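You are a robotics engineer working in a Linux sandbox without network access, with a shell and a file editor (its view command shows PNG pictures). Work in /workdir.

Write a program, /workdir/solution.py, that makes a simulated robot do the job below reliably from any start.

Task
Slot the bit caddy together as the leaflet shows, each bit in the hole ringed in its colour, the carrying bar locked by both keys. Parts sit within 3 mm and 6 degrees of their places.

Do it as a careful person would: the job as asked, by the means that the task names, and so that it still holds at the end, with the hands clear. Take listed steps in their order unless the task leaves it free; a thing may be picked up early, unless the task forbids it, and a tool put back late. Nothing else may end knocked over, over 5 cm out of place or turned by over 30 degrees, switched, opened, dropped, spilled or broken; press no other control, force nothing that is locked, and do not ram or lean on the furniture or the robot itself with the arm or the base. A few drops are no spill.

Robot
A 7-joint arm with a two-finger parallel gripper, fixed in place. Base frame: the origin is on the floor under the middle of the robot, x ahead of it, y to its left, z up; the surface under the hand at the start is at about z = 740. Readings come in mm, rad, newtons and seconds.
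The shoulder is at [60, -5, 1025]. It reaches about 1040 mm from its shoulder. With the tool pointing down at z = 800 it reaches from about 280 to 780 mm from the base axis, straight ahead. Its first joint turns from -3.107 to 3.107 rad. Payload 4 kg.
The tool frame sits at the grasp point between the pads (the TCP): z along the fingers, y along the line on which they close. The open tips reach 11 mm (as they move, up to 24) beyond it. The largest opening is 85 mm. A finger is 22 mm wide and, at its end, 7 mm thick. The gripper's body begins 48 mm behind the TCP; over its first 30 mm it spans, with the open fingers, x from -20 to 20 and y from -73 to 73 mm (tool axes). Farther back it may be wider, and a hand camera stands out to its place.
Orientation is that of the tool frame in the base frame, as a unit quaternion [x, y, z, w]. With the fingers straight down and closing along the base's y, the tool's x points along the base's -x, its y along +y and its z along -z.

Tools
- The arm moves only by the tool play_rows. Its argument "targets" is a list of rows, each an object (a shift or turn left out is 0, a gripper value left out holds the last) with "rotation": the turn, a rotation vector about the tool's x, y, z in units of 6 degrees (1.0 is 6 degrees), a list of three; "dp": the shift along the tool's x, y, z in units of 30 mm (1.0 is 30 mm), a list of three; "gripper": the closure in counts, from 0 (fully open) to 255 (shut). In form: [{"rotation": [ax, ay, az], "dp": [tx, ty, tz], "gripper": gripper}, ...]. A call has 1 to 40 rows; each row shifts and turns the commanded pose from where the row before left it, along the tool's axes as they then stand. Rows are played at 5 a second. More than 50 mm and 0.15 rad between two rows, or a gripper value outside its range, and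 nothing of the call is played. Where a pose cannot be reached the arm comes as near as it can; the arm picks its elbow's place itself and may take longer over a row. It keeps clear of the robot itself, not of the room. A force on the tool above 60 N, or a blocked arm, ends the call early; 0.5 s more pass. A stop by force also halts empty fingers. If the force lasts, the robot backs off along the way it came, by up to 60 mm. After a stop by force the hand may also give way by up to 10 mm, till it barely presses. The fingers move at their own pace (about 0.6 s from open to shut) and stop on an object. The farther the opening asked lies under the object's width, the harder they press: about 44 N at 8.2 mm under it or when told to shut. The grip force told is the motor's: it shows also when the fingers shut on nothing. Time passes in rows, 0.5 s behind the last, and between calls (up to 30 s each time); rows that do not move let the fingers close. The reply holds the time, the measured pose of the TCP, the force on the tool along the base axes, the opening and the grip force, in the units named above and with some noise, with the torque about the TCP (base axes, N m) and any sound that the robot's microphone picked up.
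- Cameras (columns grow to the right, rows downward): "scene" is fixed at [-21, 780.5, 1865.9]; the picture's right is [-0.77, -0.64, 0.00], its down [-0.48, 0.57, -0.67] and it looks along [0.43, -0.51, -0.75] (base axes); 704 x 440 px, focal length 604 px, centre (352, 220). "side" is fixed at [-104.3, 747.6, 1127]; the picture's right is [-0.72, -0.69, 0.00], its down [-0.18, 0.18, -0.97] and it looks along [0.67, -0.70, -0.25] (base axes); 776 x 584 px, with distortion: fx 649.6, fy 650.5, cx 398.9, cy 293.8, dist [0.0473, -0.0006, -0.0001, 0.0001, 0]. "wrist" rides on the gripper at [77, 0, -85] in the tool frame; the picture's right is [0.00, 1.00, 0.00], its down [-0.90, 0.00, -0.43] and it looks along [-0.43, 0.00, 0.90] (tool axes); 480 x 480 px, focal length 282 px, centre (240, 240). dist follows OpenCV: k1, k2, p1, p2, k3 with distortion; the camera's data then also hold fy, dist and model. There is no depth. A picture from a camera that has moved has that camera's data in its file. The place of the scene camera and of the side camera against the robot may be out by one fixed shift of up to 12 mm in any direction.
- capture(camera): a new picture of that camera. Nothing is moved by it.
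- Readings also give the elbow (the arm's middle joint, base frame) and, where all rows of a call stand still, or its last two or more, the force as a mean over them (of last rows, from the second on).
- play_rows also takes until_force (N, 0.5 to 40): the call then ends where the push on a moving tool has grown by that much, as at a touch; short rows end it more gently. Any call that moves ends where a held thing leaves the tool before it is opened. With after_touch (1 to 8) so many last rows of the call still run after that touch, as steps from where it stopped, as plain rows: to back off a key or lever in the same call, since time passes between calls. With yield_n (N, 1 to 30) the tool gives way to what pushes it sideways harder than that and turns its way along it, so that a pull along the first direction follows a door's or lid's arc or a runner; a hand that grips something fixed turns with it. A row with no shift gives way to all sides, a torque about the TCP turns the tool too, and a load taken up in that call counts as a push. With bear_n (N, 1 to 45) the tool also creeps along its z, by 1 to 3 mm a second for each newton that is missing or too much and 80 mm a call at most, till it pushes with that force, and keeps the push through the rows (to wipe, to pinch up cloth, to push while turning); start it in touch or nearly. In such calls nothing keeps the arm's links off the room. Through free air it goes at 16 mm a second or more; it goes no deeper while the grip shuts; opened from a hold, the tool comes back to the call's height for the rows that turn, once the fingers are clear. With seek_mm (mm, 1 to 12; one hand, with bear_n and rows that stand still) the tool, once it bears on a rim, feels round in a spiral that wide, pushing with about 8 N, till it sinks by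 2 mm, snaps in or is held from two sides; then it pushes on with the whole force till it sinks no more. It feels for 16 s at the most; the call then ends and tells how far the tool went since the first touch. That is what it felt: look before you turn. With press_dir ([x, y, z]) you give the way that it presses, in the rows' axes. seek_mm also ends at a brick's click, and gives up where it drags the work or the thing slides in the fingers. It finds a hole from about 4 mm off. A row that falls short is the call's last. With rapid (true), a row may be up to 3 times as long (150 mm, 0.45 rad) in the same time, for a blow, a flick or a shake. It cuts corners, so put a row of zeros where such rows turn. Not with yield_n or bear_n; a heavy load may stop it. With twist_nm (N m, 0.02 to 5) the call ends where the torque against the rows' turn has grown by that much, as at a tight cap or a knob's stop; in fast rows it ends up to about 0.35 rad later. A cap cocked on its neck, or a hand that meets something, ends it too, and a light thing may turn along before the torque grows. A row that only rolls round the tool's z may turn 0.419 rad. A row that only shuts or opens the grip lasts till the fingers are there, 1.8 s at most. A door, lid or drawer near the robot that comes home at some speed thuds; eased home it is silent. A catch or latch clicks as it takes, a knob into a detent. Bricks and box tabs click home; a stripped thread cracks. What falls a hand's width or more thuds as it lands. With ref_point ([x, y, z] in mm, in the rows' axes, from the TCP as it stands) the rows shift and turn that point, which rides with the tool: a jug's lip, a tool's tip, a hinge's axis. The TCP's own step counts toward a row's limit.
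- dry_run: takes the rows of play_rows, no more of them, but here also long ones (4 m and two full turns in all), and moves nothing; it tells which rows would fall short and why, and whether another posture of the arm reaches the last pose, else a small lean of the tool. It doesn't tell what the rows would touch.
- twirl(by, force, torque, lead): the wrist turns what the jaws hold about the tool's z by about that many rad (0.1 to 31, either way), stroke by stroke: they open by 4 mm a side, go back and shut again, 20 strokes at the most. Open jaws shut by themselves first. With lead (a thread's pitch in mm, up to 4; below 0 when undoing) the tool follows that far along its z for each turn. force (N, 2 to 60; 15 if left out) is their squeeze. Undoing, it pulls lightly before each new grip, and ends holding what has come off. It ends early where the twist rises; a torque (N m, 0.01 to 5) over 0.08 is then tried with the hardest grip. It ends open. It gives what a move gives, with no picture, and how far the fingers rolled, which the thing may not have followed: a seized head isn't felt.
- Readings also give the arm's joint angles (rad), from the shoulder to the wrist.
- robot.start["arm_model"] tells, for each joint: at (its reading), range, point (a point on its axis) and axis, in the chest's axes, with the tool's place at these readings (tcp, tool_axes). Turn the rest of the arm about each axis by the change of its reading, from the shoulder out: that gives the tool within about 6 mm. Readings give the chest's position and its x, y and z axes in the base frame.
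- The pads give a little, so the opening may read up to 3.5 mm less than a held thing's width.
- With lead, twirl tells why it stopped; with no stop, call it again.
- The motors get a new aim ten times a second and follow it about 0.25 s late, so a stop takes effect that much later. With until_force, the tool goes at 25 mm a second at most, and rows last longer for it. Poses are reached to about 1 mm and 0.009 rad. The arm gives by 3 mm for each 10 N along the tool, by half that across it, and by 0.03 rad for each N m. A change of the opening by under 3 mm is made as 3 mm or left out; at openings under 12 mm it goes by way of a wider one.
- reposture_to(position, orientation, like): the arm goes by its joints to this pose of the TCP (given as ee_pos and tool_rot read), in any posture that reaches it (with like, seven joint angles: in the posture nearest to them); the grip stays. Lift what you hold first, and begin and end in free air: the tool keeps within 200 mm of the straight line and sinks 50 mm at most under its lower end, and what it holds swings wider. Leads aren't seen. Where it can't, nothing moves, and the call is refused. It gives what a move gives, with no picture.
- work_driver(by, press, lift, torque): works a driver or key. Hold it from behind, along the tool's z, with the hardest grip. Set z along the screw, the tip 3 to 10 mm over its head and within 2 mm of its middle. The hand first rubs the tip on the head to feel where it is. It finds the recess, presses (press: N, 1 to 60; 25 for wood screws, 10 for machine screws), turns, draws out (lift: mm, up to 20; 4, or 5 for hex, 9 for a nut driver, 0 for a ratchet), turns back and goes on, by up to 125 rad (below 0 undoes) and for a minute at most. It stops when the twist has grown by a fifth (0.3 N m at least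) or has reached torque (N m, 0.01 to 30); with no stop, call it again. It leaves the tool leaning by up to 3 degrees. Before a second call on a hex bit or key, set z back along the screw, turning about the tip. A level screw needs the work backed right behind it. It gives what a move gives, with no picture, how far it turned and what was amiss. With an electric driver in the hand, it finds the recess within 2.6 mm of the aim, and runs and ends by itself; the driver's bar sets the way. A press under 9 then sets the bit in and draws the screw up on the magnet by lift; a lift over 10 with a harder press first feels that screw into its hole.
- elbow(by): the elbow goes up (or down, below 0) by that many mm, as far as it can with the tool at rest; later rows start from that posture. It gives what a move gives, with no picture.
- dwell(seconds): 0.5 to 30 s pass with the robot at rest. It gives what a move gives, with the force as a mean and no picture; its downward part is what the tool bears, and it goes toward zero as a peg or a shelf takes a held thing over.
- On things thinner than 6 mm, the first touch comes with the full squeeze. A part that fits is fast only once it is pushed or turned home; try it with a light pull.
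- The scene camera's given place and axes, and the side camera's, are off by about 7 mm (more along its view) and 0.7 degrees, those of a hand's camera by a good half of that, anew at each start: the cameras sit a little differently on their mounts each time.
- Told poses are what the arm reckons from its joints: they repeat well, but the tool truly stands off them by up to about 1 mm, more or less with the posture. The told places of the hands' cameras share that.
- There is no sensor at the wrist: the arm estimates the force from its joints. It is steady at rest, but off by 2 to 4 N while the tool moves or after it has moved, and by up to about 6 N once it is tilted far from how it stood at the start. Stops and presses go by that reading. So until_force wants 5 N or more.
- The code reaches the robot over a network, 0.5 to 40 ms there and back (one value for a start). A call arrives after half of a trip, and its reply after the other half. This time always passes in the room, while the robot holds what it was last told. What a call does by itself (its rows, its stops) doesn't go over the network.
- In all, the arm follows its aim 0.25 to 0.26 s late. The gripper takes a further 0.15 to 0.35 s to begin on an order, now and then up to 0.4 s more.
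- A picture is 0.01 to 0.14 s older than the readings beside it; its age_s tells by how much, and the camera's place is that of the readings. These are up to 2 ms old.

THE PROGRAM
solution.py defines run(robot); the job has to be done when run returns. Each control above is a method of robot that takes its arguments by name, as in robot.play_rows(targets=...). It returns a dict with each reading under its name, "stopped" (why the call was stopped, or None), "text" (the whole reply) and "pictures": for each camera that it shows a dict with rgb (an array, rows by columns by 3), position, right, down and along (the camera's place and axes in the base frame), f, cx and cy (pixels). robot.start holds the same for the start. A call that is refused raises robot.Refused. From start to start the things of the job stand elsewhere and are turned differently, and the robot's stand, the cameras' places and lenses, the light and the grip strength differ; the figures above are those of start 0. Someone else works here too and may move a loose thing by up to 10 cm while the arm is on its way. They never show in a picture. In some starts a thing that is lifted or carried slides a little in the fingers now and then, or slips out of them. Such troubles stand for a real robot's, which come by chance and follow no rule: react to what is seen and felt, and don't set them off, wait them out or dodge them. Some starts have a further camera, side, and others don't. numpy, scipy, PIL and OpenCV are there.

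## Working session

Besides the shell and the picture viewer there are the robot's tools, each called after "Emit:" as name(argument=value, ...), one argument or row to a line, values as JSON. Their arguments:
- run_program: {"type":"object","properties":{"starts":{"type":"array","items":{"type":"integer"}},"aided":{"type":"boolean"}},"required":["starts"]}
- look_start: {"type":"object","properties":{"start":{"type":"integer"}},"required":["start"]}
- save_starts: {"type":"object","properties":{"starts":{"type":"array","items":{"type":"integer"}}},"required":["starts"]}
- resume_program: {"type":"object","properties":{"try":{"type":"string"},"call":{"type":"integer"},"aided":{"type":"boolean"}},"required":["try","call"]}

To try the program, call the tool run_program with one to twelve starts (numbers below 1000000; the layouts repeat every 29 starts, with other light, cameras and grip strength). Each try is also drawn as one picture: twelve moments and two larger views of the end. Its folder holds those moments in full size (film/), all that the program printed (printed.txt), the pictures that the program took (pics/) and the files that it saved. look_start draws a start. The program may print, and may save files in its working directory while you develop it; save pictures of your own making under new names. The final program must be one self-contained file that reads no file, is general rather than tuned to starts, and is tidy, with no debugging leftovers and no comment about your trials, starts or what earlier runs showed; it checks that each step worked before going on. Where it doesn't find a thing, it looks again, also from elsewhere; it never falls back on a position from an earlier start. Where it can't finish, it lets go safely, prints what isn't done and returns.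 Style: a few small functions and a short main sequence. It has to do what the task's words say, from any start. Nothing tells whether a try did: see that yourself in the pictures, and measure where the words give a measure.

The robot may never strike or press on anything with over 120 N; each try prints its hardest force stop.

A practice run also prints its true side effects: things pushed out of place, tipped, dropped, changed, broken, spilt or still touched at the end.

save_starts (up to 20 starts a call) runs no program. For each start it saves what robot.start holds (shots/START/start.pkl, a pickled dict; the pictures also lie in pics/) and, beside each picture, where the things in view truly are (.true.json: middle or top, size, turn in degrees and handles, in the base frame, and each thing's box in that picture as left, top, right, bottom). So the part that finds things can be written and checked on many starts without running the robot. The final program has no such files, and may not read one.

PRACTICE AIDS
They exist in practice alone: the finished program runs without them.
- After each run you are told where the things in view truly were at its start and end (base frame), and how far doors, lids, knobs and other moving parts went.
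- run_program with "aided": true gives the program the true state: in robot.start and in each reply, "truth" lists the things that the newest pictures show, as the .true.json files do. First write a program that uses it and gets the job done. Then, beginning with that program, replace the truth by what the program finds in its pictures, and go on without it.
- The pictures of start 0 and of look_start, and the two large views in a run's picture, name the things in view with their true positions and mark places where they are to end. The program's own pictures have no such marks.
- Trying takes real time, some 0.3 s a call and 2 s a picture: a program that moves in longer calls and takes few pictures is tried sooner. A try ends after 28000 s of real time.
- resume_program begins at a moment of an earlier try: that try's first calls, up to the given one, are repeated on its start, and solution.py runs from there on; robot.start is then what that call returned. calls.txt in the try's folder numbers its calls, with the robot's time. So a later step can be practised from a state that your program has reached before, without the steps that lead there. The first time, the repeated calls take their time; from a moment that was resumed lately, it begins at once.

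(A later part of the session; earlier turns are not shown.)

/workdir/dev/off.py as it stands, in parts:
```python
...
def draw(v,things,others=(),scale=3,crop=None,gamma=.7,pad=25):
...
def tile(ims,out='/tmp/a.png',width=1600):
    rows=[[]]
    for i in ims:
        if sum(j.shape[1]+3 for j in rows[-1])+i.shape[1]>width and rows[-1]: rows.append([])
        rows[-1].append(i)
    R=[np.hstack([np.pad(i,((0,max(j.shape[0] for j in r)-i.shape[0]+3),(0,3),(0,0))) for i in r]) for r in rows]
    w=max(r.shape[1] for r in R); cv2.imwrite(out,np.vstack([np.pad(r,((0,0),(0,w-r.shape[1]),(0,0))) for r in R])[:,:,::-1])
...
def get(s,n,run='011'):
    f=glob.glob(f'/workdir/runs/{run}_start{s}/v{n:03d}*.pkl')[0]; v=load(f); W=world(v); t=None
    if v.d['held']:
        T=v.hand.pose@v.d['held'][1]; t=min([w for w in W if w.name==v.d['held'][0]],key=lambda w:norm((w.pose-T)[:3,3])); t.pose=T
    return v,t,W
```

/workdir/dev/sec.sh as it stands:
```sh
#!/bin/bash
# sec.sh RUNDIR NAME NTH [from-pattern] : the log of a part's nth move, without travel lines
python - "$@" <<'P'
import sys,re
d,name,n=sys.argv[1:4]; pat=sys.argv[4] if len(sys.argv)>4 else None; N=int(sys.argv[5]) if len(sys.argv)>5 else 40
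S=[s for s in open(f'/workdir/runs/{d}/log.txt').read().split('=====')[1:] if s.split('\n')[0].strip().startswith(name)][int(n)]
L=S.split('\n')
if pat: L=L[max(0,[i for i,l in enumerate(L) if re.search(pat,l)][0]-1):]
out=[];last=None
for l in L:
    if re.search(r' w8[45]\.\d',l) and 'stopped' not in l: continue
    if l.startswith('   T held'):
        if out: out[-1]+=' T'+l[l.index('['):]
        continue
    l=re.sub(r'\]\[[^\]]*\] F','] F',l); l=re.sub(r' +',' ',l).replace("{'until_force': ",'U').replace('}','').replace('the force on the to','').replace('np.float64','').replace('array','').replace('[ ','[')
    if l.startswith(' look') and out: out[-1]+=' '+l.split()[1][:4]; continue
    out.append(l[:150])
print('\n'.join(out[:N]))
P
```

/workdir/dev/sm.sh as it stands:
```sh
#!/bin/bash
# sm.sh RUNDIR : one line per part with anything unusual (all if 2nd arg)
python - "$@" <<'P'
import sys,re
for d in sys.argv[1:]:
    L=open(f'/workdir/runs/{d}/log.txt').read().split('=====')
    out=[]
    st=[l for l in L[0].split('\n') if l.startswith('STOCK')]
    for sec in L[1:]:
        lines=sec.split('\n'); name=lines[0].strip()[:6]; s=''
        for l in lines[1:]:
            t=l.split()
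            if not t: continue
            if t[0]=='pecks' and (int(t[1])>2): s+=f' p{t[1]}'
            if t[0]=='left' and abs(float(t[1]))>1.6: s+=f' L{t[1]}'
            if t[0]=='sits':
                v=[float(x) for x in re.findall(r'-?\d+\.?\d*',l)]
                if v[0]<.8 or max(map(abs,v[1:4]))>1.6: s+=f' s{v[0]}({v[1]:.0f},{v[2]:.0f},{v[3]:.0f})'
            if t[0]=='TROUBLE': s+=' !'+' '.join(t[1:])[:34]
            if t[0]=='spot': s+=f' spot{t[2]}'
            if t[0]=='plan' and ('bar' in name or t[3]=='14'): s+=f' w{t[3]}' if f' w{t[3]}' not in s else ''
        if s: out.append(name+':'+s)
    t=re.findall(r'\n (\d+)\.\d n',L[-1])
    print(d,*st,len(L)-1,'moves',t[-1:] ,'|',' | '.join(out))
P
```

Emit:
run_program(
  starts=[303,304,305,306,313,314,315,316,317,318],
  aided=true,
)

```text
start 303: the program ran to its end; ended at 1042 s after 434 calls; force stops 0; side effects: none; picture: runs/017_start303/film.png
truly, at the start (base frame, mm): gable end middle [545.0, 360.0, 826.0], turned 0.0 degrees; long side rail middle [670.0, 245.0, 772.0], turned -90.0 degrees; gable end middle [545.0, 305.0, 826.0], turned 0.0 degrees; long side rail middle [730.0, 245.0, 772.0], turned -90.0 degrees; tenoned rail middle [733.0, -65.0, 782.0], turned -90.0 degrees; cross divider middle [545.0, 250.0, 772.0], turned 0.0 degrees; cross divider middle [545.0, 197.0, 772.0], turned 0.0 degrees; cross divider middle [545.0, 144.0, 772.0], turned 0.0 degrees; white boring bit middle [665.0, -344.0, 795.0], turned -90.0 degrees; yellow boring bit middle [595.0, -406.0, 795.0], turned -90.0 degrees; orange boring bit middle [665.0, -468.0, 795.0], turned -90.0 degrees; red boring bit middle [595.0, -282.0, 795.0], turned -90.0 degrees; green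 boring bit middle [561.0, -438.0, 773.0], turned -127.0 degrees; blue boring bit middle [699.0, -257.0, 761.0], turned 156.0 degrees; purple boring bit middle [595.0, -344.0, 795.0], turned -90.0 degrees; black boring bit middle [754.0, -430.0, 757.0], turned 31.0 degrees
truly, at the end (base frame, mm): gable end middle [601.0, -177.0, 830.0], turned 0.0 degrees; long side rail middle [545.0, -66.0, 796.0], turned 90.0 degrees; gable end middle [601.0, 47.0, 830.0], turned 0.0 degrees; long side rail middle [657.0, -66.0, 796.0], turned 90.0 degrees; tenoned rail middle [600.0, -66.0, 786.0], turned -90.0 degrees; cross divider middle [545.0, 250.0, 772.0], turned 0.0 degrees; cross divider middle [545.0, 197.0, 772.0], turned 0.0 degrees; cross divider middle [512.0, -147.0, 771.0], turned 88.0 degrees; white boring bit middle [665.0, -344.0, 795.0], turned -90.0 degrees; yellow boring bit middle [597.0, -405.0, 796.0], turned -89.0 degrees; orange boring bit middle [665.0, -468.0, 795.0], turned -90.0 degrees; red boring bit middle [595.0, -282.0, 795.0], turned -90.0 degrees; green boring bit middle [596.0, -468.0, 795.0], turned -157.0 degrees; blue boring bit middle [665.0, -282.0, 795.0], turned 113.0 degrees; purple boring bit middle [595.0, -344.0, 795.0], turned -90.0 degrees; black boring bit middle [666.0, -406.0, 795.0], turned 124.0 degrees
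Trying again: the arm was stopped on its way.
Trying again: the divider is not where it was.
Stopped: the divider is not to be seen. Not in place: divider, divider, divider, black, purple, blue, green, red, orange, yellow, white, bar, key, key

start 304: the program ran to its end; ended at 1250 s after 651 calls; force stops 0; side effects: none; picture: runs/017_start304/film.png
truly, at the start (base frame, mm): gable end middle [495.0, 460.0, 826.0], turned 0.0 degrees; long side rail middle [620.0, 345.0, 772.0], turned -90.0 degrees; gable end middle [495.0, 405.0, 826.0], turned 0.0 degrees; long side rail middle [680.0, 345.0, 772.0], turned -90.0 degrees; tenoned rail middle [683.0, 35.0, 782.0], turned -90.0 degrees; cross divider middle [495.0, 350.0, 772.0], turned 0.0 degrees; cross divider middle [495.0, 297.0, 772.0], turned 0.0 degrees; cross divider middle [495.0, 244.0, 772.0], turned 0.0 degrees; white boring bit middle [615.0, -244.0, 795.0], turned -90.0 degrees; yellow boring bit middle [545.0, -306.0, 795.0], turned -90.0 degrees; orange boring bit middle [615.0, -368.0, 795.0], turned -90.0 degrees; red boring bit middle [545.0, -182.0, 795.0], turned -90.0 degrees; green boring bit middle [486.0, -356.0, 760.0], turned 164.0 degrees; blue boring bit middle [671.0, -163.0, 761.0], turned -29.0 degrees; purple boring bit middle [545.0, -244.0, 795.0], turned -90.0 degrees; black boring bit middle [664.0, -310.0, 764.0], turned 161.0 degrees
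truly, at the end (base frame, mm): gable end middle [551.0, -77.0, 830.0], turned 0.0 degrees; long side rail middle [607.0, 36.0, 796.0], turned -90.0 degrees; gable end middle [551.0, 147.0, 830.0], turned 0.0 degrees; long side rail middle [495.0, 36.0, 796.0], turned -90.0 degrees; tenoned rail middle [551.0, 36.0, 786.0], turned -90.0 degrees; cross divider middle [551.0, 35.0, 796.0], turned 0.0 degrees; cross divider middle [551.0, -21.0, 796.0], turned 0.0 degrees; cross divider middle [550.0, 91.0, 796.0], turned 0.0 degrees; white boring bit middle [523.0, 119.0, 799.0], turned -151.0 degrees; yellow boring bit middle [522.0, 63.0, 799.0], turned -45.0 degrees; orange boring bit middle [522.0, 7.0, 799.0], turned -75.0 degrees; red boring bit middle [523.0, -49.0, 799.0], turned 0.0 degrees; green boring bit middle [579.0, 119.0, 799.0], turned -69.0 degrees; blue boring bit middle [579.0, 63.0, 799.0], turned -173.0 degrees; purple boring bit middle [579.0, 7.0, 799.0], turned -45.0 degrees; black boring bit middle [579.0, -49.0, 799.0], turned -176.0 degrees
The caddy is complete.

start 305: the program ran to its end; ended at 1680 s after 987 calls; force stops 0; side effects: none; picture: runs/017_start305/film.png
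truly, at the start (base frame, mm): gable end middle [545.0, 410.0, 826.0], turned 0.0 degrees; long side rail middle [670.0, 295.0, 772.0], turned -90.0 degrees; gable end middle [545.0, 355.0, 826.0], turned 0.0 degrees; long side rail middle [730.0, 295.0, 772.0], turned -90.0 degrees; tenoned rail middle [733.0, -15.0, 782.0], turned -90.0 degrees; cross divider middle [545.0, 300.0, 772.0], turned 0.0 degrees; cross divider middle [545.0, 247.0, 772.0], turned 0.0 degrees; cross divider middle [545.0, 194.0, 772.0], turned 0.0 degrees; white boring bit middle [665.0, -294.0, 795.0], turned -90.0 degrees; yellow boring bit middle [595.0, -356.0, 795.0], turned -90.0 degrees; orange boring bit middle [665.0, -418.0, 795.0], turned -90.0 degrees; red boring bit middle [595.0, -232.0, 795.0], turned -89.0 degrees; green boring bit middle [512.0, -418.0, 760.0], turned 38.0 degrees; blue boring bit middle [720.0, -217.0, 761.0], turned 40.0 degrees; purple boring bit middle [573.0, -269.0, 779.0], turned 55.0 degrees; black boring bit middle [665.0, -356.0, 795.0], turned -90.0 degrees
truly, at the end (base frame, mm): gable end middle [601.0, -125.0, 830.0], turned 0.0 degrees; long side rail middle [545.0, -14.0, 796.0], turned 90.0 degrees; gable end middle [601.0, 98.0, 830.0], turned 0.0 degrees; long side rail middle [656.0, -14.0, 796.0], turned 90.0 degrees; tenoned rail middle [600.0, -14.0, 786.0], turned -90.0 degrees; cross divider middle [600.0, 42.0, 796.0], turned 0.0 degrees; cross divider middle [600.0, -70.0, 796.0], turned 0.0 degrees; cross divider middle [601.0, -14.0, 796.0], turned 0.0 degrees; white boring bit middle [573.0, 69.0, 799.0], turned -165.0 degrees; yellow boring bit middle [573.0, 14.0, 799.0], turned -60.0 degrees; orange boring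 bit middle [573.0, -42.0, 799.0], turned -105.0 degrees; red boring bit middle [572.0, -98.0, 799.0], turned 1.0 degrees; green boring bit middle [629.0, 69.0, 799.0], turned 44.0 degrees; blue boring bit middle [628.0, 14.0, 799.0], turned -14.0 degrees; purple boring bit middle [629.0, -42.0, 799.0], turned 9.0 degrees; black boring bit middle [629.0, -98.0, 799.0], turned 133.0 degrees
Trying again: the black slipped.
Trying again: the arm was stopped on its way.
Trying again: the key does not go in.
Trying again: the key does not go in.
Trying again: the key does not go in.
Trying again: there is no room to take the key.
Trying again: there is no room to take the key.
Trying again: there is no room to take the key.
Trying again: there is no room to take the key.
Stopped: the key could not be put in. Not in place: key, key

start 306: the program ran to its end; ended at 2890 s after 1119 calls; force stops 0; side effects: none; picture: runs/017_start306/film.png
truly, at the start (base frame, mm): gable end middle [495.0, 460.0, 826.0], turned 0.0 degrees; long side rail middle [620.0, 345.0, 772.0], turned -90.0 degrees; gable end middle [495.0, 405.0, 826.0], turned 0.0 degrees; long side rail middle [680.0, 345.0, 772.0], turned -90.0 degrees; tenoned rail middle [683.0, 35.0, 782.0], turned -90.0 degrees; cross divider middle [495.0, 350.0, 772.0], turned 0.0 degrees; cross divider middle [495.0, 297.0, 772.0], turned 0.0 degrees; cross divider middle [495.0, 244.0, 772.0], turned 0.0 degrees; white boring bit middle [615.0, -244.0, 795.0], turned -90.0 degrees; yellow boring bit middle [545.0, -306.0, 795.0], turned -90.0 degrees; orange boring bit middle [615.0, -368.0, 795.0], turned -90.0 degrees; red boring bit middle [545.0, -182.0, 795.0], turned -90.0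 degrees; green boring bit middle [546.0, -408.0, 760.0], turned 77.0 degrees; blue boring bit middle [691.0, -182.0, 759.0], turned -90.0 degrees; purple boring bit middle [545.0, -244.0, 795.0], turned -90.0 degrees; black boring bit middle [707.0, -373.0, 757.0], turned -69.0 degrees
truly, at the end (base frame, mm): gable end middle [550.0, -77.0, 830.0], turned 0.0 degrees; long side rail middle [494.0, 35.0, 796.0], turned -90.0 degrees; gable end middle [550.0, 147.0, 830.0], turned 0.0 degrees; long side rail middle [609.0, 36.0, 812.0], turned -90.0 degrees; tenoned rail middle [550.0, 36.0, 786.0], turned -90.0 degrees; cross divider middle [495.0, 350.0, 772.0], turned 0.0 degrees; cross divider middle [495.0, 297.0, 772.0], turned 0.0 degrees; cross divider middle [495.0, 244.0, 772.0], turned 0.0 degrees; white boring bit middle [615.0, -244.0, 795.0], turned -90.0 degrees; yellow boring bit middle [545.0, -306.0, 795.0], turned -90.0 degrees; orange boring bit middle [615.0, -368.0, 795.0], turned -90.0 degrees; red boring bit middle [545.0, -182.0, 795.0], turned -90.0 degrees; green boring bit middle [545.0, -368.0, 795.0], turned 102.0 degrees; blue boring bit middle [616.0, -306.0, 795.0], turned -52.0 degrees; purple boring bit middle [545.0, -244.0, 795.0], turned -90.0 degrees; black boring bit middle [616.0, -182.0, 795.0], turned -123.0 degrees
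Trying again: the fingers missed the blue.
Trying again: the blue is not where it was.
Trying again: the blue is not where it was.
Trying again: the blue is not where it was.
The side rail does not sit yet.
Trying again: there is no room to take the side rail.
Trying again: there is no room to take the side rail.
Trying again: there is no room to take the side rail.
Trying again: there is no room to take the side rail.
Trying again: there is no room to take the side rail.
Trying again: there is no room to take the side rail.
Stopped: the side rail could not be put in. Not in place: side rail, divider, divider, divider, black, purple, blue, green, red, orange, yellow, white, bar, key, key

start 313: the program ran to its end; ended at 1217 s after 645 calls; force stops 0; side effects: none; picture: runs/017_start313/film.png
truly, at the start (base frame, mm): gable end middle [495.0, 310.0, 826.0], turned 0.0 degrees; long side rail middle [620.0, 195.0, 772.0], turned -90.0 degrees; gable end middle [495.0, 255.0, 826.0], turned 0.0 degrees; long side rail middle [680.0, 195.0, 772.0], turned -90.0 degrees; tenoned rail middle [683.0, -115.0, 782.0], turned -90.0 degrees; cross divider middle [495.0, 200.0, 772.0], turned 0.0 degrees; cross divider middle [495.0, 147.0, 772.0], turned 0.0 degrees; cross divider middle [495.0, 94.0, 772.0], turned 0.0 degrees; white boring bit middle [615.0, -394.0, 795.0], turned -90.0 degrees; yellow boring bit middle [545.0, -456.0, 795.0], turned -90.0 degrees; orange boring bit middle [615.0, -518.0, 795.0], turned -90.0 degrees; red boring bit middle [545.0, -332.0, 795.0], turned -90.0 degrees; green boring bit middle [461.0, -485.0, 760.0], turned 124.0 degrees; blue boring bit middle [647.0, -302.0, 765.0], turned 16.0 degrees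; purple boring bit middle [514.0, -393.0, 775.0], turned 116.0 degrees; black boring bit middle [615.0, -456.0, 795.0], turned -90.0 degrees
truly, at the end (base frame, mm): gable end middle [550.0, -3.0, 830.0], turned 0.0 degrees; long side rail middle [494.0, -115.0, 796.0], turned 90.0 degrees; gable end middle [550.0, -227.0, 830.0], turned 0.0 degrees; long side rail middle [606.0, -115.0, 796.0], turned 90.0 degrees; tenoned rail middle [550.0, -115.0, 786.0], turned -90.0 degrees; cross divider middle [550.0, -59.0, 796.0], turned 0.0 degrees; cross divider middle [551.0, -171.0, 796.0], turned 0.0 degrees; cross divider middle [551.0, -114.0, 796.0], turned 0.0 degrees; white boring bit middle [523.0, -31.0, 799.0], turned -135.0 degrees; yellow boring bit middle [523.0, -87.0, 799.0], turned -45.0 degrees; orange boring bit middle [522.0, -143.0, 799.0], turned -120.0 degrees; red boring bit middle [523.0, -199.0, 799.0], turned 60.0 degrees; green boring bit middle [578.0, -30.0, 799.0], turned -136.0 degrees; blue boring bit middle [579.0, -86.0, 799.0], turned 33.0 degrees; purple boring bit middle [577.0, -144.0, 800.0], turned 97.0 degrees; black boring bit middle [578.0, -199.0, 799.0], turned -120.0 degrees
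The caddy is complete.

start 314: the program ran to its end; ended at 718 s after 312 calls; force stops 0; side effects: none; picture: runs/017_start314/film.png
truly, at the start (base frame, mm): gable end middle [495.0, 560.0, 826.0], turned 0.0 degrees; long side rail middle [620.0, 445.0, 772.0], turned -90.0 degrees; gable end middle [495.0, 505.0, 826.0], turned 0.0 degrees; long side rail middle [680.0, 445.0, 772.0], turned -90.0 degrees; tenoned rail middle [683.0, 135.0, 782.0], turned -90.0 degrees; cross divider middle [495.0, 450.0, 772.0], turned 0.0 degrees; cross divider middle [495.0, 397.0, 772.0], turned 0.0 degrees; cross divider middle [495.0, 344.0, 772.0], turned 0.0 degrees; white boring bit middle [615.0, -144.0, 795.0], turned -90.0 degrees; yellow boring bit middle [545.0, -206.0, 795.0], turned -90.0 degrees; orange boring bit middle [615.0, -268.0, 795.0], turned -90.0 degrees; red boring bit middle [545.0, -82.0, 795.0], turned -90.0 degrees; green boring bit middle [577.0, -305.0, 760.0], turned -86.0 degrees; blue boring bit middle [652.0, -61.0, 761.0], turned -155.0 degrees; purple boring bit middle [502.0, -130.0, 762.0], turned 2.0 degrees; black boring bit middle [615.0, -206.0, 795.0], turned -90.0 degrees
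truly, at the end (base frame, mm): gable end middle [495.0, 560.0, 826.0], turned 0.0 degrees; long side rail middle [620.0, 445.0, 772.0], turned -90.0 degrees; gable end middle [416.0, 505.0, 826.0], turned 0.0 degrees; long side rail middle [680.0, 445.0, 772.0], turned -90.0 degrees; tenoned rail middle [683.0, 135.0, 782.0], turned -90.0 degrees; cross divider middle [495.0, 450.0, 772.0], turned 0.0 degrees; cross divider middle [495.0, 397.0, 772.0], turned 0.0 degrees; cross divider middle [495.0, 344.0, 772.0], turned 0.0 degrees; white boring bit middle [615.0, -144.0, 795.0], turned -90.0 degrees; yellow boring bit middle [545.0, -206.0, 795.0], turned -90.0 degrees; orange boring bit middle [615.0, -268.0, 795.0], turned -90.0 degrees; red boring bit middle [545.0, -82.0, 795.0], turned -90.0 degrees; green boring bit middle [547.0, -266.0, 796.0], turned 17.0 degrees; blue boring bit middle [615.0, -81.0, 795.0], turned 3.0 degrees; purple boring bit middle [546.0, -144.0, 795.0], turned 130.0 degrees; black boring bit middle [615.0, -206.0, 795.0], turned -90.0 degrees
Trying again: the gable does not go in.
Stopped: the gable is not to be seen. Not in place: gable, gable, tenoned rail, side rail, side rail, divider, divider, divider, black, purple, blue, green, red, orange, yellow, white, bar, key, key

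start 315: the program ran to its end; ended at 1419 s after 704 calls; force stops 0; side effects: none; picture: runs/017_start315/film.png
truly, at the start (base frame, mm): gable end middle [545.0, 310.0, 826.0], turned 0.0 degrees; long side rail middle [670.0, 195.0, 772.0], turned -90.0 degrees; gable end middle [545.0, 255.0, 826.0], turned 0.0 degrees; long side rail middle [730.0, 195.0, 772.0], turned -90.0 degrees; tenoned rail middle [733.0, -115.0, 782.0], turned -90.0 degrees; cross divider middle [545.0, 200.0, 772.0], turned 0.0 degrees; cross divider middle [545.0, 147.0, 772.0], turned 0.0 degrees; cross divider middle [545.0, 94.0, 772.0], turned 0.0 degrees; white boring bit middle [665.0, -394.0, 795.0], turned -90.0 degrees; yellow boring bit middle [595.0, -456.0, 795.0], turned -90.0 degrees; orange boring bit middle [665.0, -518.0, 795.0], turned -90.0 degrees; red boring bit middle [595.0, -330.0, 796.0], turned -90.0 degrees; green boring bit middle [548.0, -494.0, 760.0], turned -12.0 degrees; blue boring bit middle [706.0, -323.0, 761.0], turned -6.0 degrees; purple boring bit middle [565.0, -370.0, 775.0], turned -30.0 degrees; black boring bit middle [729.0, -464.0, 764.0], turned -36.0 degrees
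truly, at the end (base frame, mm): gable end middle [601.0, -3.0, 830.0], turned 0.0 degrees; long side rail middle [544.0, -116.0, 796.0], turned 90.0 degrees; gable end middle [601.0, -228.0, 830.0], turned 0.0 degrees; long side rail middle [656.0, -116.0, 796.0], turned 90.0 degrees; tenoned rail middle [600.0, -115.0, 786.0], turned -90.0 degrees; cross divider middle [600.0, -59.0, 796.0], turned 0.0 degrees; cross divider middle [600.0, -115.0, 796.0], turned 0.0 degrees; cross divider middle [601.0, -171.0, 796.0], turned 0.0 degrees; white boring bit middle [573.0, -31.0, 799.0], turned 45.0 degrees; yellow boring bit middle [572.0, -87.0, 799.0], turned -90.0 degrees; orange boring bit middle [572.0, -143.0, 799.0], turned -90.0 degrees; red boring bit middle [572.0, -199.0, 799.0], turned 75.0 degrees; green boring bit middle [629.0, -31.0, 799.0], turned -88.0 degrees; blue boring bit middle [629.0, -87.0, 799.0], turned 25.0 degrees; purple boring bit middle [629.0, -143.0, 799.0], turned 19.0 degrees; black boring bit middle [628.0, -199.0, 799.0], turned 47.0 degrees
The caddy is complete.

start 316: the program ran to its end; ended at 1606 s after 836 calls; force stops 0; side effects: none; picture: runs/017_start316/film.png
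truly, at the start (base frame, mm): gable end middle [545.0, 410.0, 826.0], turned 0.0 degrees; long side rail middle [670.0, 295.0, 772.0], turned -90.0 degrees; gable end middle [545.0, 355.0, 826.0], turned 0.0 degrees; long side rail middle [730.0, 295.0, 772.0], turned -90.0 degrees; tenoned rail middle [733.0, -15.0, 782.0], turned -90.0 degrees; cross divider middle [545.0, 300.0, 772.0], turned 0.0 degrees; cross divider middle [545.0, 247.0, 772.0], turned 0.0 degrees; cross divider middle [545.0, 194.0, 772.0], turned 0.0 degrees; white boring bit middle [665.0, -294.0, 795.0], turned -90.0 degrees; yellow boring bit middle [595.0, -356.0, 795.0], turned -90.0 degrees; orange boring bit middle [665.0, -418.0, 795.0], turned -90.0 degrees; red boring bit middle [595.0, -232.0, 795.0], turned -90.0 degrees; green boring bit middle [546.0, -375.0, 760.0], turned -176.0 degrees; blue boring bit middle [722.0, -212.0, 761.0], turned 54.0 degrees; purple boring bit middle [553.0, -280.0, 762.0], turned -156.0 degrees; black boring bit middle [665.0, -356.0, 795.0], turned -90.0 degrees
truly, at the end (base frame, mm): gable end middle [601.0, -127.0, 830.0], turned 0.0 degrees; long side rail middle [544.0, -14.0, 796.0], turned 90.0 degrees; gable end middle [601.0, 97.0, 830.0], turned 0.0 degrees; long side rail middle [656.0, -14.0, 796.0], turned 90.0 degrees; tenoned rail middle [600.0, -14.0, 786.0], turned -90.0 degrees; cross divider middle [600.0, 41.0, 796.0], turned 0.0 degrees; cross divider middle [600.0, -71.0, 796.0], turned 0.0 degrees; cross divider middle [601.0, -14.0, 796.0], turned 0.0 degrees; white boring bit middle [572.0, 69.0, 799.0], turned -165.0 degrees; yellow boring bit middle [573.0, 14.0, 799.0], turned -45.0 degrees; orange boring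 bit middle [572.0, -42.0, 799.0], turned -102.0 degrees; red boring bit middle [573.0, -99.0, 799.0], turned 0.0 degrees; green boring bit middle [629.0, 69.0, 799.0], turned 72.0 degrees; blue boring bit middle [629.0, 13.0, 799.0], turned 58.0 degrees; purple boring bit middle [629.0, -43.0, 799.0], turned 20.0 degrees; black boring bit middle [628.0, -99.0, 799.0], turned 0.0 degrees
Trying again: the purple slipped.
Trying again: the side rail slipped.
Trying again: the arm was stopped on its way.
Trying again: the purple does not go in.
The caddy is complete.

start 317: the program ran to its end; ended at 1349 s after 676 calls; force stops 0; side effects: none; picture: runs/017_start317/film.png
truly, at the start (base frame, mm): gable end middle [545.0, 410.0, 826.0], turned 0.0 degrees; long side rail middle [670.0, 295.0, 772.0], turned -90.0 degrees; gable end middle [545.0, 355.0, 826.0], turned 0.0 degrees; long side rail middle [730.0, 295.0, 772.0], turned -90.0 degrees; tenoned rail middle [733.0, -15.0, 782.0], turned -90.0 degrees; cross divider middle [545.0, 300.0, 772.0], turned 0.0 degrees; cross divider middle [545.0, 247.0, 772.0], turned 0.0 degrees; cross divider middle [545.0, 194.0, 772.0], turned 0.0 degrees; white boring bit middle [665.0, -294.0, 795.0], turned -90.0 degrees; yellow boring bit middle [595.0, -356.0, 795.0], turned -90.0 degrees; orange boring bit middle [665.0, -418.0, 795.0], turned -90.0 degrees; red boring bit middle [595.0, -232.0, 795.0], turned -90.0 degrees; green boring bit middle [537.0, -411.0, 760.0], turned 171.0 degrees; blue boring bit middle [722.0, -215.0, 761.0], turned 60.0 degrees; purple boring bit middle [595.0, -294.0, 795.0], turned -90.0 degrees; black boring bit middle [720.0, -359.0, 764.0],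 turned 12.0 degrees
truly, at the end (base frame, mm): gable end middle [601.0, -127.0, 830.0], turned 0.0 degrees; long side rail middle [544.0, -15.0, 796.0], turned 90.0 degrees; gable end middle [601.0, 98.0, 830.0], turned 0.0 degrees; long side rail middle [656.0, -14.0, 796.0], turned 90.0 degrees; tenoned rail middle [600.0, -15.0, 786.0], turned -90.0 degrees; cross divider middle [600.0, 41.0, 796.0], turned 0.0 degrees; cross divider middle [601.0, -71.0, 796.0], turned 0.0 degrees; cross divider middle [601.0, -15.0, 796.0], turned 0.0 degrees; white boring bit middle [573.0, 69.0, 799.0], turned -150.0 degrees; yellow boring bit middle [573.0, 13.0, 799.0], turned -45.0 degrees; orange boring bit middle [572.0, -43.0, 799.0], turned -105.0 degrees; red boring bit middle [573.0, -99.0, 799.0], turned 0.0 degrees; green boring bit middle [629.0, 69.0, 799.0], turned 39.0 degrees; blue boring bit middle [629.0, 13.0, 799.0], turned -21.0 degrees; purple boring bit middle [628.0, -43.0, 799.0], turned -45.0 degrees; black boring bit middle [628.0, -99.0, 799.0], turned 139.0 degrees
STOCK ['black 4']
The caddy is complete.

start 318: the program ran to its end; ended at 1439 s after 714 calls; force stops 0; side effects: none; picture: runs/017_start318/film.png
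truly, at the start (base frame, mm): gable end middle [445.0, 360.0, 826.0], turned 0.0 degrees; long side rail middle [570.0, 245.0, 772.0], turned -90.0 degrees; gable end middle [445.0, 305.0, 826.0], turned 0.0 degrees; long side rail middle [630.0, 245.0, 772.0], turned -90.0 degrees; tenoned rail middle [633.0, -65.0, 782.0], turned -90.0 degrees; cross divider middle [445.0, 250.0, 772.0], turned 0.0 degrees; cross divider middle [445.0, 197.0, 772.0], turned 0.0 degrees; cross divider middle [445.0, 144.0, 772.0], turned 0.0 degrees; white boring bit middle [565.0, -344.0, 795.0], turned -90.0 degrees; yellow boring bit middle [495.0, -406.0, 795.0], turned -90.0 degrees; orange boring bit middle [565.0, -468.0, 795.0], turned -90.0 degrees; red boring bit middle [495.0, -282.0, 795.0], turned -90.0 degrees; green boring bit middle [452.0, -486.0, 760.0], turned 175.0 degrees; blue boring bit middle [598.0, -287.0, 761.0], turned 7.0 degrees; purple boring bit middle [448.0, -329.0, 762.0], turned -149.0 degrees; black boring bit middle [663.0, -431.0, 757.0], turned 97.0 degrees
truly, at the end (base frame, mm): gable end middle [501.0, -177.0, 830.0], turned 0.0 degrees; long side rail middle [445.0, -64.0, 796.0], turned 90.0 degrees; gable end middle [501.0, 47.0, 830.0], turned 0.0 degrees; long side rail middle [557.0, -64.0, 796.0], turned 90.0 degrees; tenoned rail middle [501.0, -65.0, 786.0], turned -90.0 degrees; cross divider middle [501.0, -9.0, 796.0], turned 0.0 degrees; cross divider middle [501.0, -121.0, 796.0], turned 0.0 degrees; cross divider middle [501.0, -65.0, 796.0], turned 0.0 degrees; white boring bit middle [473.0, 20.0, 799.0], turned -135.0 degrees; yellow boring bit middle [473.0, -37.0, 799.0], turned -45.0 degrees; orange boring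 bit middle [473.0, -93.0, 799.0], turned -60.0 degrees; red boring bit middle [473.0, -149.0, 799.0], turned 60.0 degrees; green boring bit middle [529.0, 19.0, 799.0], turned 78.0 degrees; blue boring bit middle [529.0, -36.0, 799.0], turned -40.0 degrees; purple boring bit middle [528.0, -92.0, 799.0], turned 81.0 degrees; black boring bit middle [527.0, -150.0, 800.0], turned 133.0 degrees
The caddy is complete.
```

```bash
cd /workdir; cp -r src src_017; dev/sm.sh $(cd runs; ls -d 017_*) | cut -c1-900; python dev/slides2.py 017
```

```text
017_start303 STOCK [] 12 moves ['1042'] | blue: w14 s0.27(5,1,-1) spot0.76 | tenone: s0.89(1,0,-3) | side r: L3.4 | divide: !the arm was stopped on its way spot0.68 spot0.7 | divide: !the divider is not where it was spot0.63 spot0.56 spot0.49 spot0.59 spot0.55
017_start304 STOCK [] 24 moves ['1249'] | black: p5 | side r: s0.96(-1,0,-2) | bar: w20 | bar: w20
017_start305 STOCK [] 30 moves ['1679'] | gable: p4 | black: !the black slipped | purple: p5 | bar: w20 !the arm was stopped on its way spot0.85 | bar: w20 | bar: w20 | key: !the key does not go in | key: !the key does not go in | key: !the key does not go in | key: !there is no room to take the key spot0.87 | key: !there is no room to take the key spot0.89 | key: !there is no room to take the key spot0.86 | key: !there is no room to take the key spot0.91
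017_start306 STOCK [] 21 moves ['2890'] | blue: !the fingers missed the blue spot0.29 spot0.42 spot0.43 spot0.43 spot0.48 | blue: !the blue is not where it was spot0.43 spot0.44 spot0.45 spot0.37 spot0.44 | blue: !the blue is not where it was spot0.44 spot0.46 spot0.45 spot0.38 spot0.45 | green: w14 s0.7(-2,-1,-1) | black: s0.9(2,1,-1) | blue: !the blue is not where it was spot0.44 spot0.46 spot0.44 spot0.4 spot0.44 | blue: s0.26(-1,-1,-0) spot0.67 | blue: s0.78(1,0,0) | side r: L-13.9 s0.36(1,3,16) s0.42(1,4,12) spotrail spotrail spotrail spotrail spotrail | side r: !there is no room to take the side  spotrail spotrail spotrail spotrail spotrail | side r: !there is no room to take the side  spotrail spotrail spotrail | side r: !there is no room to take the side  spotrail spotrail spotrail spotrail spotrail | side r: !there is no room to take the side  spotrail spotrail spotrail spotrail
017_start313 STOCK [] 24 moves ['1217'] | purple: s0.87(2,-0,1) | blue: w14 | blue: s0.87(2,-0,0) | side r: s0.89(0,1,-3) | side r: s0.9(1,0,-2) | bar: w20 | bar: w20
017_start314 STOCK [] 5 moves ['718'] | green: w14 s0.48(2,-4,-1) spot0.74 | green: s0.77(2,0,3) spot1.12 | gable: !the gable does not go in s0.68(-1,1,5) spot0.44 spot0.53 spot0.56 spot0.52 spot0.51
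017_start315 STOCK [] 26 moves ['1419'] | blue: w14 L6.8 s0.52(1,-0,-7) spot0.79 | green: s0.51(0,-3,-1) spot0.73 | bar: w20 | bar: w20
017_start316 STOCK [] 29 moves ['1606'] | purple: !the purple slipped spot0.76 | blue: w14 s0.48(-2,4,0) spot0.76 | blue: s0.77(2,0,-0) | tenone: s0.83(1,0,-3) | side r: !the side rail slipped | side r: L2.1 s0.84(1,-0,-2) | purple: !the arm was stopped on its way spot0.67 | purple: !the purple does not go in | blue: s0.76(0,-0,-0) | bar: w20 L3.1 | bar: w20
017_start317 STOCK ['black 4'] 25 moves ['1348'] | blue: s0.5(-1,-2,14) spot0.98 | green: s0.94(-2,2,-1) | black: s0.73(0,0,-1) | purple: s0.77(0,-0,0) | bar: w20 | bar: w20 L-1.9
017_start318 STOCK [] 26 moves ['1438'] | purple: s0.93(2,-1,0) | blue: w14 s0.45(-2,-2,0) spot0.61 | blue: s0.64(-1,-3,-2) spot1.04 | black: s0.95(1,2,-1) | gable: s0.89(-1,0,-2) | black: s0.84(-2,0,1) | bar: w20 | bar: w20
017_start303 11 #10divide:OUT@2
017_start304 20
017_start305 20 #5tenone@3:5 #5tenone@4u:7 #6side@3:5 #11black@lift:9 #20bar:OUT@0
017_start306 11
017_start313 20
017_start314 5 #4gable@lift:30
017_start315 22
017_start316 25 #0purple:OUT@0 #0purple@lift:30 #7tenone@3:6 #8side@lift:14 #9side@3:5 #15purple:OUT@2
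017_start317 21
017_start318 22
```

```bash
cd /workdir; dev/sec.sh 017_start314 gable 0 "w8\.[0-9] " 34 | cut -c1-135
```

```text
 390.2 n11 [-60.3 369.9 101.3] e[-0.1 -0.2 -0.9] F[-2. -1. 2.] w21.2 U8 
 391.6 n2 [-60.4 369.9 101.4] e[-0.2 -0.2 -0.8] F[-2. -1. 2.] w8.8 
 393.1 n5 [-60. 369.8 134.4] e[0.2 -0.3 0.2] F[-1. 1. 0.] w8.8  T[-16.5  -0.5  82.2] 1 v054 T[-16.5  -0.5  82.2] 1
 in hand 0.61 [0.96 -0.23 -31.6 -0.1 -0.37 0.19] False
 399.5 n23 [-4. -112.6 159.7] e[0.8 -0.6 -0.5] F[0. 1. 2.] w8.8 q[0.6 0.5 0.8 1.8 -0.4 0.9 0.4]  T[-16.4  -0.9  82.5] 1
 401.2 n7 [2.1 -112.8 156.2] e[6.9 -0.8 11. ] F[-1. -1. 3.] w8.8 U15 stopped in row 6: o  T[-20.6  -0.6  80.1] 2
 402.7 n5 [-4.3 -112.3 158.9] e[0.5 -0.3 -0.3] F[0. -1. 0.] w8.8 U15  T[-20.2  -0.2  80. ] 3 v055 T[-20.2  -0.2  80. ] 3
 host 1.0 [0.33 0.03 0.3 ]
 in hand 0.56 [-1.2 -0.55 -0.53 -0.06 0.21 0.15] False
 404.9 n2 [-4.3 -112.3 158.9] e[0.1 -0.3 -0. ] F[0. -1. 0.] w8.8  T[-20.2  -0.2  80. ] 3
 406.9 n23 [-3. -112.4 155.2] e[1.4 -0.4 39.7] F[0. -0. 2.] w8.8 U12 stopped in row 7: o  T[-22.3  -0.2  79.9] 5 v056 T[-22.3  -0.2  79
 host 1.0 [0.39 0.23 0.29]
 in hand 0.53 [-0.34 -0.03 -49.67 0. 0.13 -0.04] True
 408.4 n2 [-4.5 -111.4 158.1] e[-0.1 0.4 -0.1] F[-2. 0. 0.] w8.8  T[-22.3  -0.7  79.9] 5
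 410.4 n23 [-3. -112.2 154.3] e[1.4 -0.4 38.8] F[-0. -0. 2.] w8.8 U12 stopped in row 7: o  T[-23.5  -0.5  78.8] 6
 411.4 n2 [-4.9 -111.3 156.8] e[-0.5 0.5 -0.5] F[-1. -1. 0.] w8.8  T[-23.5  -0.7  78.2] 6
 413.4 n22 [-0.7 -112.1 153.2] e[3.7 -0.3 37.7] F[-1. -2. 3.] w8.8 U12 stopped in row 7: o  T[-26.7  -0.   77. ] 8
 414.3 n2 [-0.6 -112.3 156.2] e[3.8 -0.5 -0. ] F[-2. -2. 1.] w8.8  T[-25.8  -0.2  77.2] 8
 416.3 n22 [2.1 -112.3 152.1] e[6.5 -0.5 36.6] F[-1. -0. 2.] w8.8 U12 stopped in row 7: o  T[-28.1  -0.   76.5] 10
 417.2 n2 [-4.4 -111.9 155.1] e[-0. -0.1 -0.1] F[-2. 0. -1.] w8.8  T[-27.4  -0.1  75.8] 11
 419.1 n21 [-3. -112.1 152.6] e[1.4 -0.3 37.1] F[-0. -1. 2.] w8.8 U12 stopped in row 6: o  T[-29.9  -0.2  74.8] 12 v057 T[-29.9  -0.2  
 host 1.0 [0.27 0.15 0.24]
 in hand 0.41 [0.17 -0.97 0. -0.06 -0.01 0.15] True
 420.6 n2 [-5.1 -112.1 155.4] e[0. -0.2 -0.2] F[-2. -2. 1.] w8.8  T[-29.4  -0.3  74.8] 12
 422.6 n22 [-1.7 -112.6 151.8] e[3.4 -0.7 36.3] F[-1. -1. 3.] w8.8 U12 stopped in row 7: o  T[-32.4  -0.6  73.4] 14
 423.6 n2 [-1.5 -112.4 154.6] e[3.2 0.1 -0.3] F[-0. -1. 2.] w8.8  T[-31.7  -0.4  73.3] 14
 425.8 n21 [1.7 -112.9 150.6] e[6.4 -0.4 35.1] F[1. -0. 2.] w8.8 U12 stopped in row 8: o  T[-34.4  -0.7  71.6] 16
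 426.7 n2 [-4.9 -111.7 153.7] e[0.2 -0. -0. ] F[-1. -1. -1.] w8.8  T[-34.2   0.1  71.1] 17
 428.5 n21 [-3.9 -111.6 152.5] e[1.2 0.1 37. ] F[0. -0. 1.] w8.8 U12 stopped in row 6: o  T[-35.6   0.4  70.5] 19
 429.4 n2 [-4.6 -112. 154.4] e[-0.3 -0.1 -1.1] F[-1. 0. -2.] w8.8  T[-35.6   0.   70.5] 19
 431.3 n21 [-0.5 -111.8 151.5] e[3.8 0.1 36. ] F[-2. -0. 0.] w8.8 U12 stopped in row 7: o  T[-37.8   0.3  68. ] 21
 432.3 n2 [-1.2 -111.1 154.3] e[3.5 -0. -0.3] F[-2. -1. 0.] w8.8  T[-38.1   0.   67.7] 21
 434.1 n21 [0.2 -111.3 151.3] e[4.9 -0.2 35.8] F[1. -1. 2.] w8.8 U12 stopped in row 6: o  T[-38.6  -0.5  67.6] 22
 435.1 n2 [-1.5 -112.4 153.3] e[2.4 0.1 -1.1] F[-1. -1. -0.] w8.8  T[-38.8  -0.3  67.6] 22
```

```bash
cd /workdir; dev/sec.sh 017_start305 bar 0 "plan" 16 | cut -c1-170; echo; dev/sec.sh 017_start305 bar 1 "plan" 8 | cut -c1-170;  echo; dev/sec.sh 017_start305 key 0 "host" 14 | cut -c1-135; ls runs/017_start305/film | tail -4
```

```text
 bar
 plan 3.6 w 20 [-30.29 0. 20.71] [0.42 -0. -0.91] src [-133. -30. 6. 25. -0. -90. -6.] dst [-0. -142. 112. 25. -0. -90. -16.] 149.5
 1082.8 n2 [-27.7 83.1 138.1] e[-0. -0.1 0.6] F[1. 1. -0.] w23.2  v159 v160 v161
 measured bar 0.96 0.92 [-133.38 0.51 -14.61] [-0. 0. 1.]
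 plan 3.3 w 20 [-30.29 0. 20.71] [0.42 -0. -0.91] src [-133. -30. 6. 25. -0. -90. -6.] dst [-0. -142. 112. 25. -0. -90. -16.] 149.5
 1094.6 n2 [-92.7 -87.4 129.5] e[0.2 -0.1 0.5] F[-3. 2. -1.] w31.5 
 1096.7 n8 [-133.6 -49.2 47.5] e[-0.1 -0.4 0.6] F[-2. 2. -0.] w31.2  v162
 measured bar 0.97 0.99 [-133.38 0.47 -14.6 ] [-0. 0. 1.]
 1100.0 n12 [-133.7 -29.8 6.6] e[-0.3 0. 0.5] F[-2. -0. 0.] w31.2 U8 
 1101.3 n2 [-133.7 -29.8 6.6] e[-0.3 0. 0.5] F[-1. 1. -1.] w19.9 
 1102.8 n5 [-133. -29.6 39.3] e[0.4 0.2 1.2] F[-2. 0. -3.] w19.9 
 1104.3 n22 [-133.6 -29.7 181.2] e[-133.6 282.1 54. ] F[-3. 2. -4.] w0.0 q[-0.3 0.4 0.2 1.7 -0.5 1.2 -0.9] stopped in row 5: the held thing left the t
TROUBLE the arm was stopped on its way
 1105.7 n2 [-133.4 -29.6 181.5] e[0. 0.2 0.3] F[-3. 2. -3.] w8.0 
 1107.0 n4 [-134. -48.5 222.3] e[-0.6 0.4 0.3] F[-2. 0. -2.] w8.0 
 1107.9 n2 [-134. -48.2 222. ] e[-0.6 0.7 0. ] F[-2. 0. -2.] w8.0  v163 v164 v165 v166

 bar
 plan 4.9 w 20 [-26.3 0. 20.36] [0.26 -0. -0.97] src [-128. -18. 6. -15. -1. 94. -4.] dst [-0. -138. 111. 15. -0. -90. -15.] 149.5 v167 v168 v169
 measured bar 0.93 0.95 [-127.01 -39.33 -14.34] [-0. 0. 1.]
 plan 4.7 w 20 [-26.3 0. 20.36] [0.26 -0. -0.97] src [-129. -13. 6. -15. -1. 94. -3.] dst [-0. -138. 111. 15. -0. -90. -15.] 149.5
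 1151.3 n2 [-169.9 -1.3 78.2] e[-0.3 -0.3 0.2] F[-1. -0. 1.] w31.9 
 1153.0 n6 [-129.4 -1.1 49.7] e[0.1 0.3 0.3] F[-1. 0. 1.] w31.9  v170
 measured bar 0.93 0.98 [-127.06 -38.67 -14.42] [-0. -0. 1.]
 1156.1 n11 [-128.6 -12.6 5.5] e[0. -0.2 -0.4] F[-1. 2. 2.] w31.9 U8 

 look v183_key
 host 0.91 [0.05 0.02 -0.13]
 in hand 0.97 [0.58 0.08 0.16 0.06 -0.16 0.02] False
 1250.8 n2 [0.1 -129.9 165.4] e[-0.1 0.3 -0. ] F[-2. 1. 0.] w26.0 
 1254.4 n18 [-0.1 -130.3 154.2] e[-0.3 -0.1 8.8] F[-3. 1. 1.] w26.0 U7 stopped in row 15:   v184
 host 0.91 [0.01 0.34 -0.18]
 in hand 1.01 [-1.04 -0.07 1.02 -0.16 0.63 0.01] True
 1255.5 n2 [0.2 -129.3 157.1] e[0.1 -0.4 -0.2] F[-0. 0. -2.] w26.0 
 1257.3 n12 [0.5 -129.3 154.2] e[0.4 -0.4 9.9] F[-1. 0. 0.] w26.0 U7 stopped in row 6: o  v185
 host 0.92 [0.18 -0.05 -0.12]
 in hand 0.98 [-0.24 -0.08 -0.07 -0.04 0.43 0.01] True
 1258.5 n2 [-0.2 -128.7 156.8] e[-0.5 -0. -0.4] F[-1. 1. -1.] w26.0 
 1260.5 n12 [0.2 -129.3 154.3] e[-0.1 -0.6 10.1] F[-2. 1. 0.] w26.0 U7 stopped in row 7: o  v186
 host 0.95 [0.14 -0.11 -0.15]
08_1084s.png
09_1271s.png
10_1485s.png
11_1680s.png
```

```bash
cd /workdir; dev/sec.sh 017_start306 side 1 "w8\.[0-9] " 24 | cut -c1-150; echo;  dev/sec.sh 017_start303 divider 0 "w8\.[0-9] " 16 | cut -c1-150; dev/sec.sh 017_start303 divider 1 plan 12 | cut -c1-150
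```

```text
 1442.3 n11 [130.5 306.1 19.3] e[0.5 0.4 0.2] F[0. -3. 1.] w20.3 U8 
 1443.7 n2 [130.1 306.1 19.3] e[0.1 0.4 0.2] F[-0. -3. 1.] w8.8 
 1445.2 n5 [130.1 306.1 51.7] e[0.1 0.4 0.6] F[1. -1. -2.] w8.8  T[ 0.4  0.  23.9] 0 v248 T[ 0.4  0.  23.9] 0
 in hand 0.8 [-0.77 0.37 -0.12 -0. 0.02 0.09] False
 1450.3 n18 [57.2 -3.4 98.4] e[1.2 0.5 0.2] F[0. -1. 0.] w8.8 q[-0.3 0.8 -0.5 1.4 0.2 1.1 1.4]  T[ 0.8  0.3 23.7] 0
 1452.3 n7 [57.4 -3.4 82.8] e[1.4 0.5 -0.4] F[0. -1. 0.] w8.8 U15  T[ 0.9  0.1 23.1] 0 v249 T[ 0.9  0.1 23.1] 0
 host 0.97 [0.02 -0.01 -0.33]
 in hand 0.8 [-0.14 -1.88 -33.91 -0.01 -0.07 0.1 ] False
 1454.4 n3 [58.6 -3.9 99.8] e[0.8 0.1 0.1] F[-1. -0. -3.] w8.8  T[ 0.4 -0.1 23. ] 0
 1459.7 n25 [58.8 -3.6 62.8] e[1. 0.4 10.1] F[0. -1. 1.] w8.8 U12 stopped in row 24:   T[ 1.  -0.4 23.1] 0 v250 T[ 1.  -0.4 23.1] 0
 host 0.98 [-0.14 -0.02 -0.31]
 in hand 0.82 [-0.26 -0.12 -0.01 0. -0.03 -0.01] True
 pecks 1 bottom
 1461.5 n10 [58.9 -3.6 62.8] e[0.9 0.4 24.1] F[-0. -1. 1.] w8.8 U12 stopped in row 4: o  T[ 1.   0.6 23.1] 0
 left -13.9
 1462.8 n2 [58.9 -3.6 62.8] e[1. 0.4 0. ] F[0. -1. -0.] w20.3 
 T NEW long side rail [60. 2. 39.] -90.0 19
 1464.3 n5 [58.2 -11.3 106.9] e[0.3 0.6 -0.2] F[1. -0. -1.] w20.3 
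 T NEW long side rail [60. 2. 36.] -90.0 44 v251
 sits 0.36 [0.6 3.45 16.47 -0.67 -0.05 0.05]
 1465.8 n2 [58.1 -11.2 106.6] e[0.2 0.7 -0.5] F[1. -0. -1.] w20.3 
 1467.1 n2 [58.1 -11.3 106.6] e[0.2 0.6 -0.5] F[1. -0. -1.] w0.0 
 1468.8 n6 [56.6 -3.6 95.6] e[0.6 0.7 -0.1] F[1. -2. 0.] w0.0 
 1471.7 n12 [60.6 -3.3 70.8] e[4.6 1. 8.1] F[2. -1. 12.] w0.0 U15 

 719.3 n13 [-83.9 208.6 18.8] e[0.8 -0. -0.7] F[-0. -0. 0.] w20.4 U8 
 720.6 n2 [-83.8 208.7 18.9] e[0.9 0.1 -0.6] F[-0. -0. 0.] w8.8 
 722.1 n5 [-84.8 208.5 51.4] e[-0.1 -0.1 -0.1] F[-0. -1. 0.] w8.8  T[19.6 -0.  31.6] 0 v092 T[19.6 -0.  31.6] 0
 in hand 0.92 [-0.1 0.17 0.69 0. -0.01 0.03] False
 726.1 n23 [-33.4 -30. 217.4] e[-4.9 26. 119.3] F[-0. 0. 0.] w0.0 q[-0.4 0.3 -0.3 1.7 0. 0.8 0.2] stopped in row 17: the held thing left the tool; the
 T NEW cross divider [-87. -82. -5.] 88.0 31
TROUBLE the arm was stopped on its way
 727.4 n2 [-33.5 -30. 217.5] e[0.5 0.1 -0.6] F[0. 1. 1.] w8.2 
 728.7 n4 [-48.3 -30.1 259.9] e[1.1 0. -0.5] F[-1. 1. 0.] w8.2 
 729.7 n2 [-48.4 -30.1 259.7] e[1. 0. -0.7] F[-1. 1. 0.] w8.2  v093 v094 v095 v096
 spot divider 0.68 (([143.76, 139.59, -36.21]), ([0., 0., 1.]), (90.27)) v097 v098 v099 v100 v101 v102 v103 v104 v105 v106 v107 v108
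 spot divider 0.7 (([-56.03, 57.91, 39.33]), ([0., 0., 1.]), (89.72))

 divider
 plan 3.8 w 9 [-36.38 0. 43.77] [0.34 0. -0.94] src [-56. 22. 83. 20. -0. 90. -4.] dst [-36. -56. 44. 0. -20. 0. -13.] 20 v109 v110 v111
 measured divider 0.43 0.41 [-53.07 55.01 40.38] [-0. 0. 1.]
TROUBLE the divider is not where it was v112 v113 v114 v115
 spot divider 0.63 (([144.42, 102.82, -35.71]), ([0., 0., 1.]), (90.51)) v116 v117 v118 v119 v120 v121 v122 v123 v124 v125 v126 v127
 spot divider 0.56 (([-38.41, 276. , 29.04]), ([0., 0., 1.]), (-0.18)) v128 v129 v130 v131
 spot divider 0.49 (([98.53, 275.55, 41.02]), ([0., 0., 1.]), (90.12)) v132 v133 v134 v135 v136 v137 v138 v139 v140 v141 v142 v143
 spot divider 0.59 (([69.47, -13.44, 7.45]), ([0., 0., 1.]), (90.56)) v144 v145 v146 v147
 spot divider 0.55 (([68.34, -13.75, 11.23]), ([0., 0., 1.]), (90.0))
```

```bash
cd /workdir/dev; cat > /tmp/v.py <<'E'
from off import *
ims=[]
for n in (161,169,183,186):
    v,t,W=get(305,n,'017'); bar=[w for w in W if w.name=='bar'][0]
    if n<180: ims.append(cv2.resize(v.rgb[::-1,::-1],None,fx=.85,fy=.85,interpolation=cv2.INTER_AREA))
    else: ims.append(draw(v,[t,bar],W,scale=3,crop=(170,170,310,306)))
tile(ims,width=1700)
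E
rm -f /tmp/a.png; PYTHONPATH=. python /tmp/v.py; grep -A14 "===== bar" ../runs/017_start305/log.txt | grep -c . ; ../dev/sec.sh 017_start305 bar 1 "U8|until" 6 | cut -c1-120; ../dev/sec.sh 017_start305 bar 2 "sits" 3 | cut -c1-120
```

```text
47
 measured bar 0.93 0.98 [-127.06 -38.67 -14.42] [-0. -0. 1.]
 1156.1 n11 [-128.6 -12.6 5.5] e[0. -0.2 -0.4] F[-1. 2. 2.] w31.9 U8 
 1157.4 n2 [-128.5 -12.6 5.7] e[0.1 -0.2 -0.2] F[-1. 1. 1.] w19.9 
 1158.9 n5 [-128.7 -12.8 37.6] e[-0.1 -0.4 -0.3] F[-2. 3. -3.] w19.9 
 1167.4 n39 [0.5 -307.3 125.7] e[0.5 0.4 -0.4] F[-2. 1. -2.] w19.9 q[-0.5 1.1 0.5 0.7 -0.6 1.7 -0.8] 
 1169.3 n7 [0.7 -307.7 110.5] e[0.7 -0. -0.6] F[-1. 2. -0.] w19.9 U15  v171
 look v177_bar
 sits 1.0 [-0.01 -0.06 -1.39 0.01 0.06 -0. ]
Traceback (most recent call last):
  File "/tmp/v.py", line 1, in <module>
    from off import *
  File "/workdir/dev/off.py", line 2, in <module>
    from core import *
  File "/workdir/dev/core.py", line 11, in <module>
    import cv2
ModuleNotFoundError: No module named 'cv2'
```

View /tmp/a.png

```text
The path /tmp/a.png does not exist. Please provide a valid path.
```

```bash
cd /workdir/dev; cp /tmp/v.py _v.py; python _v.py
```

```text
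(no output)
```

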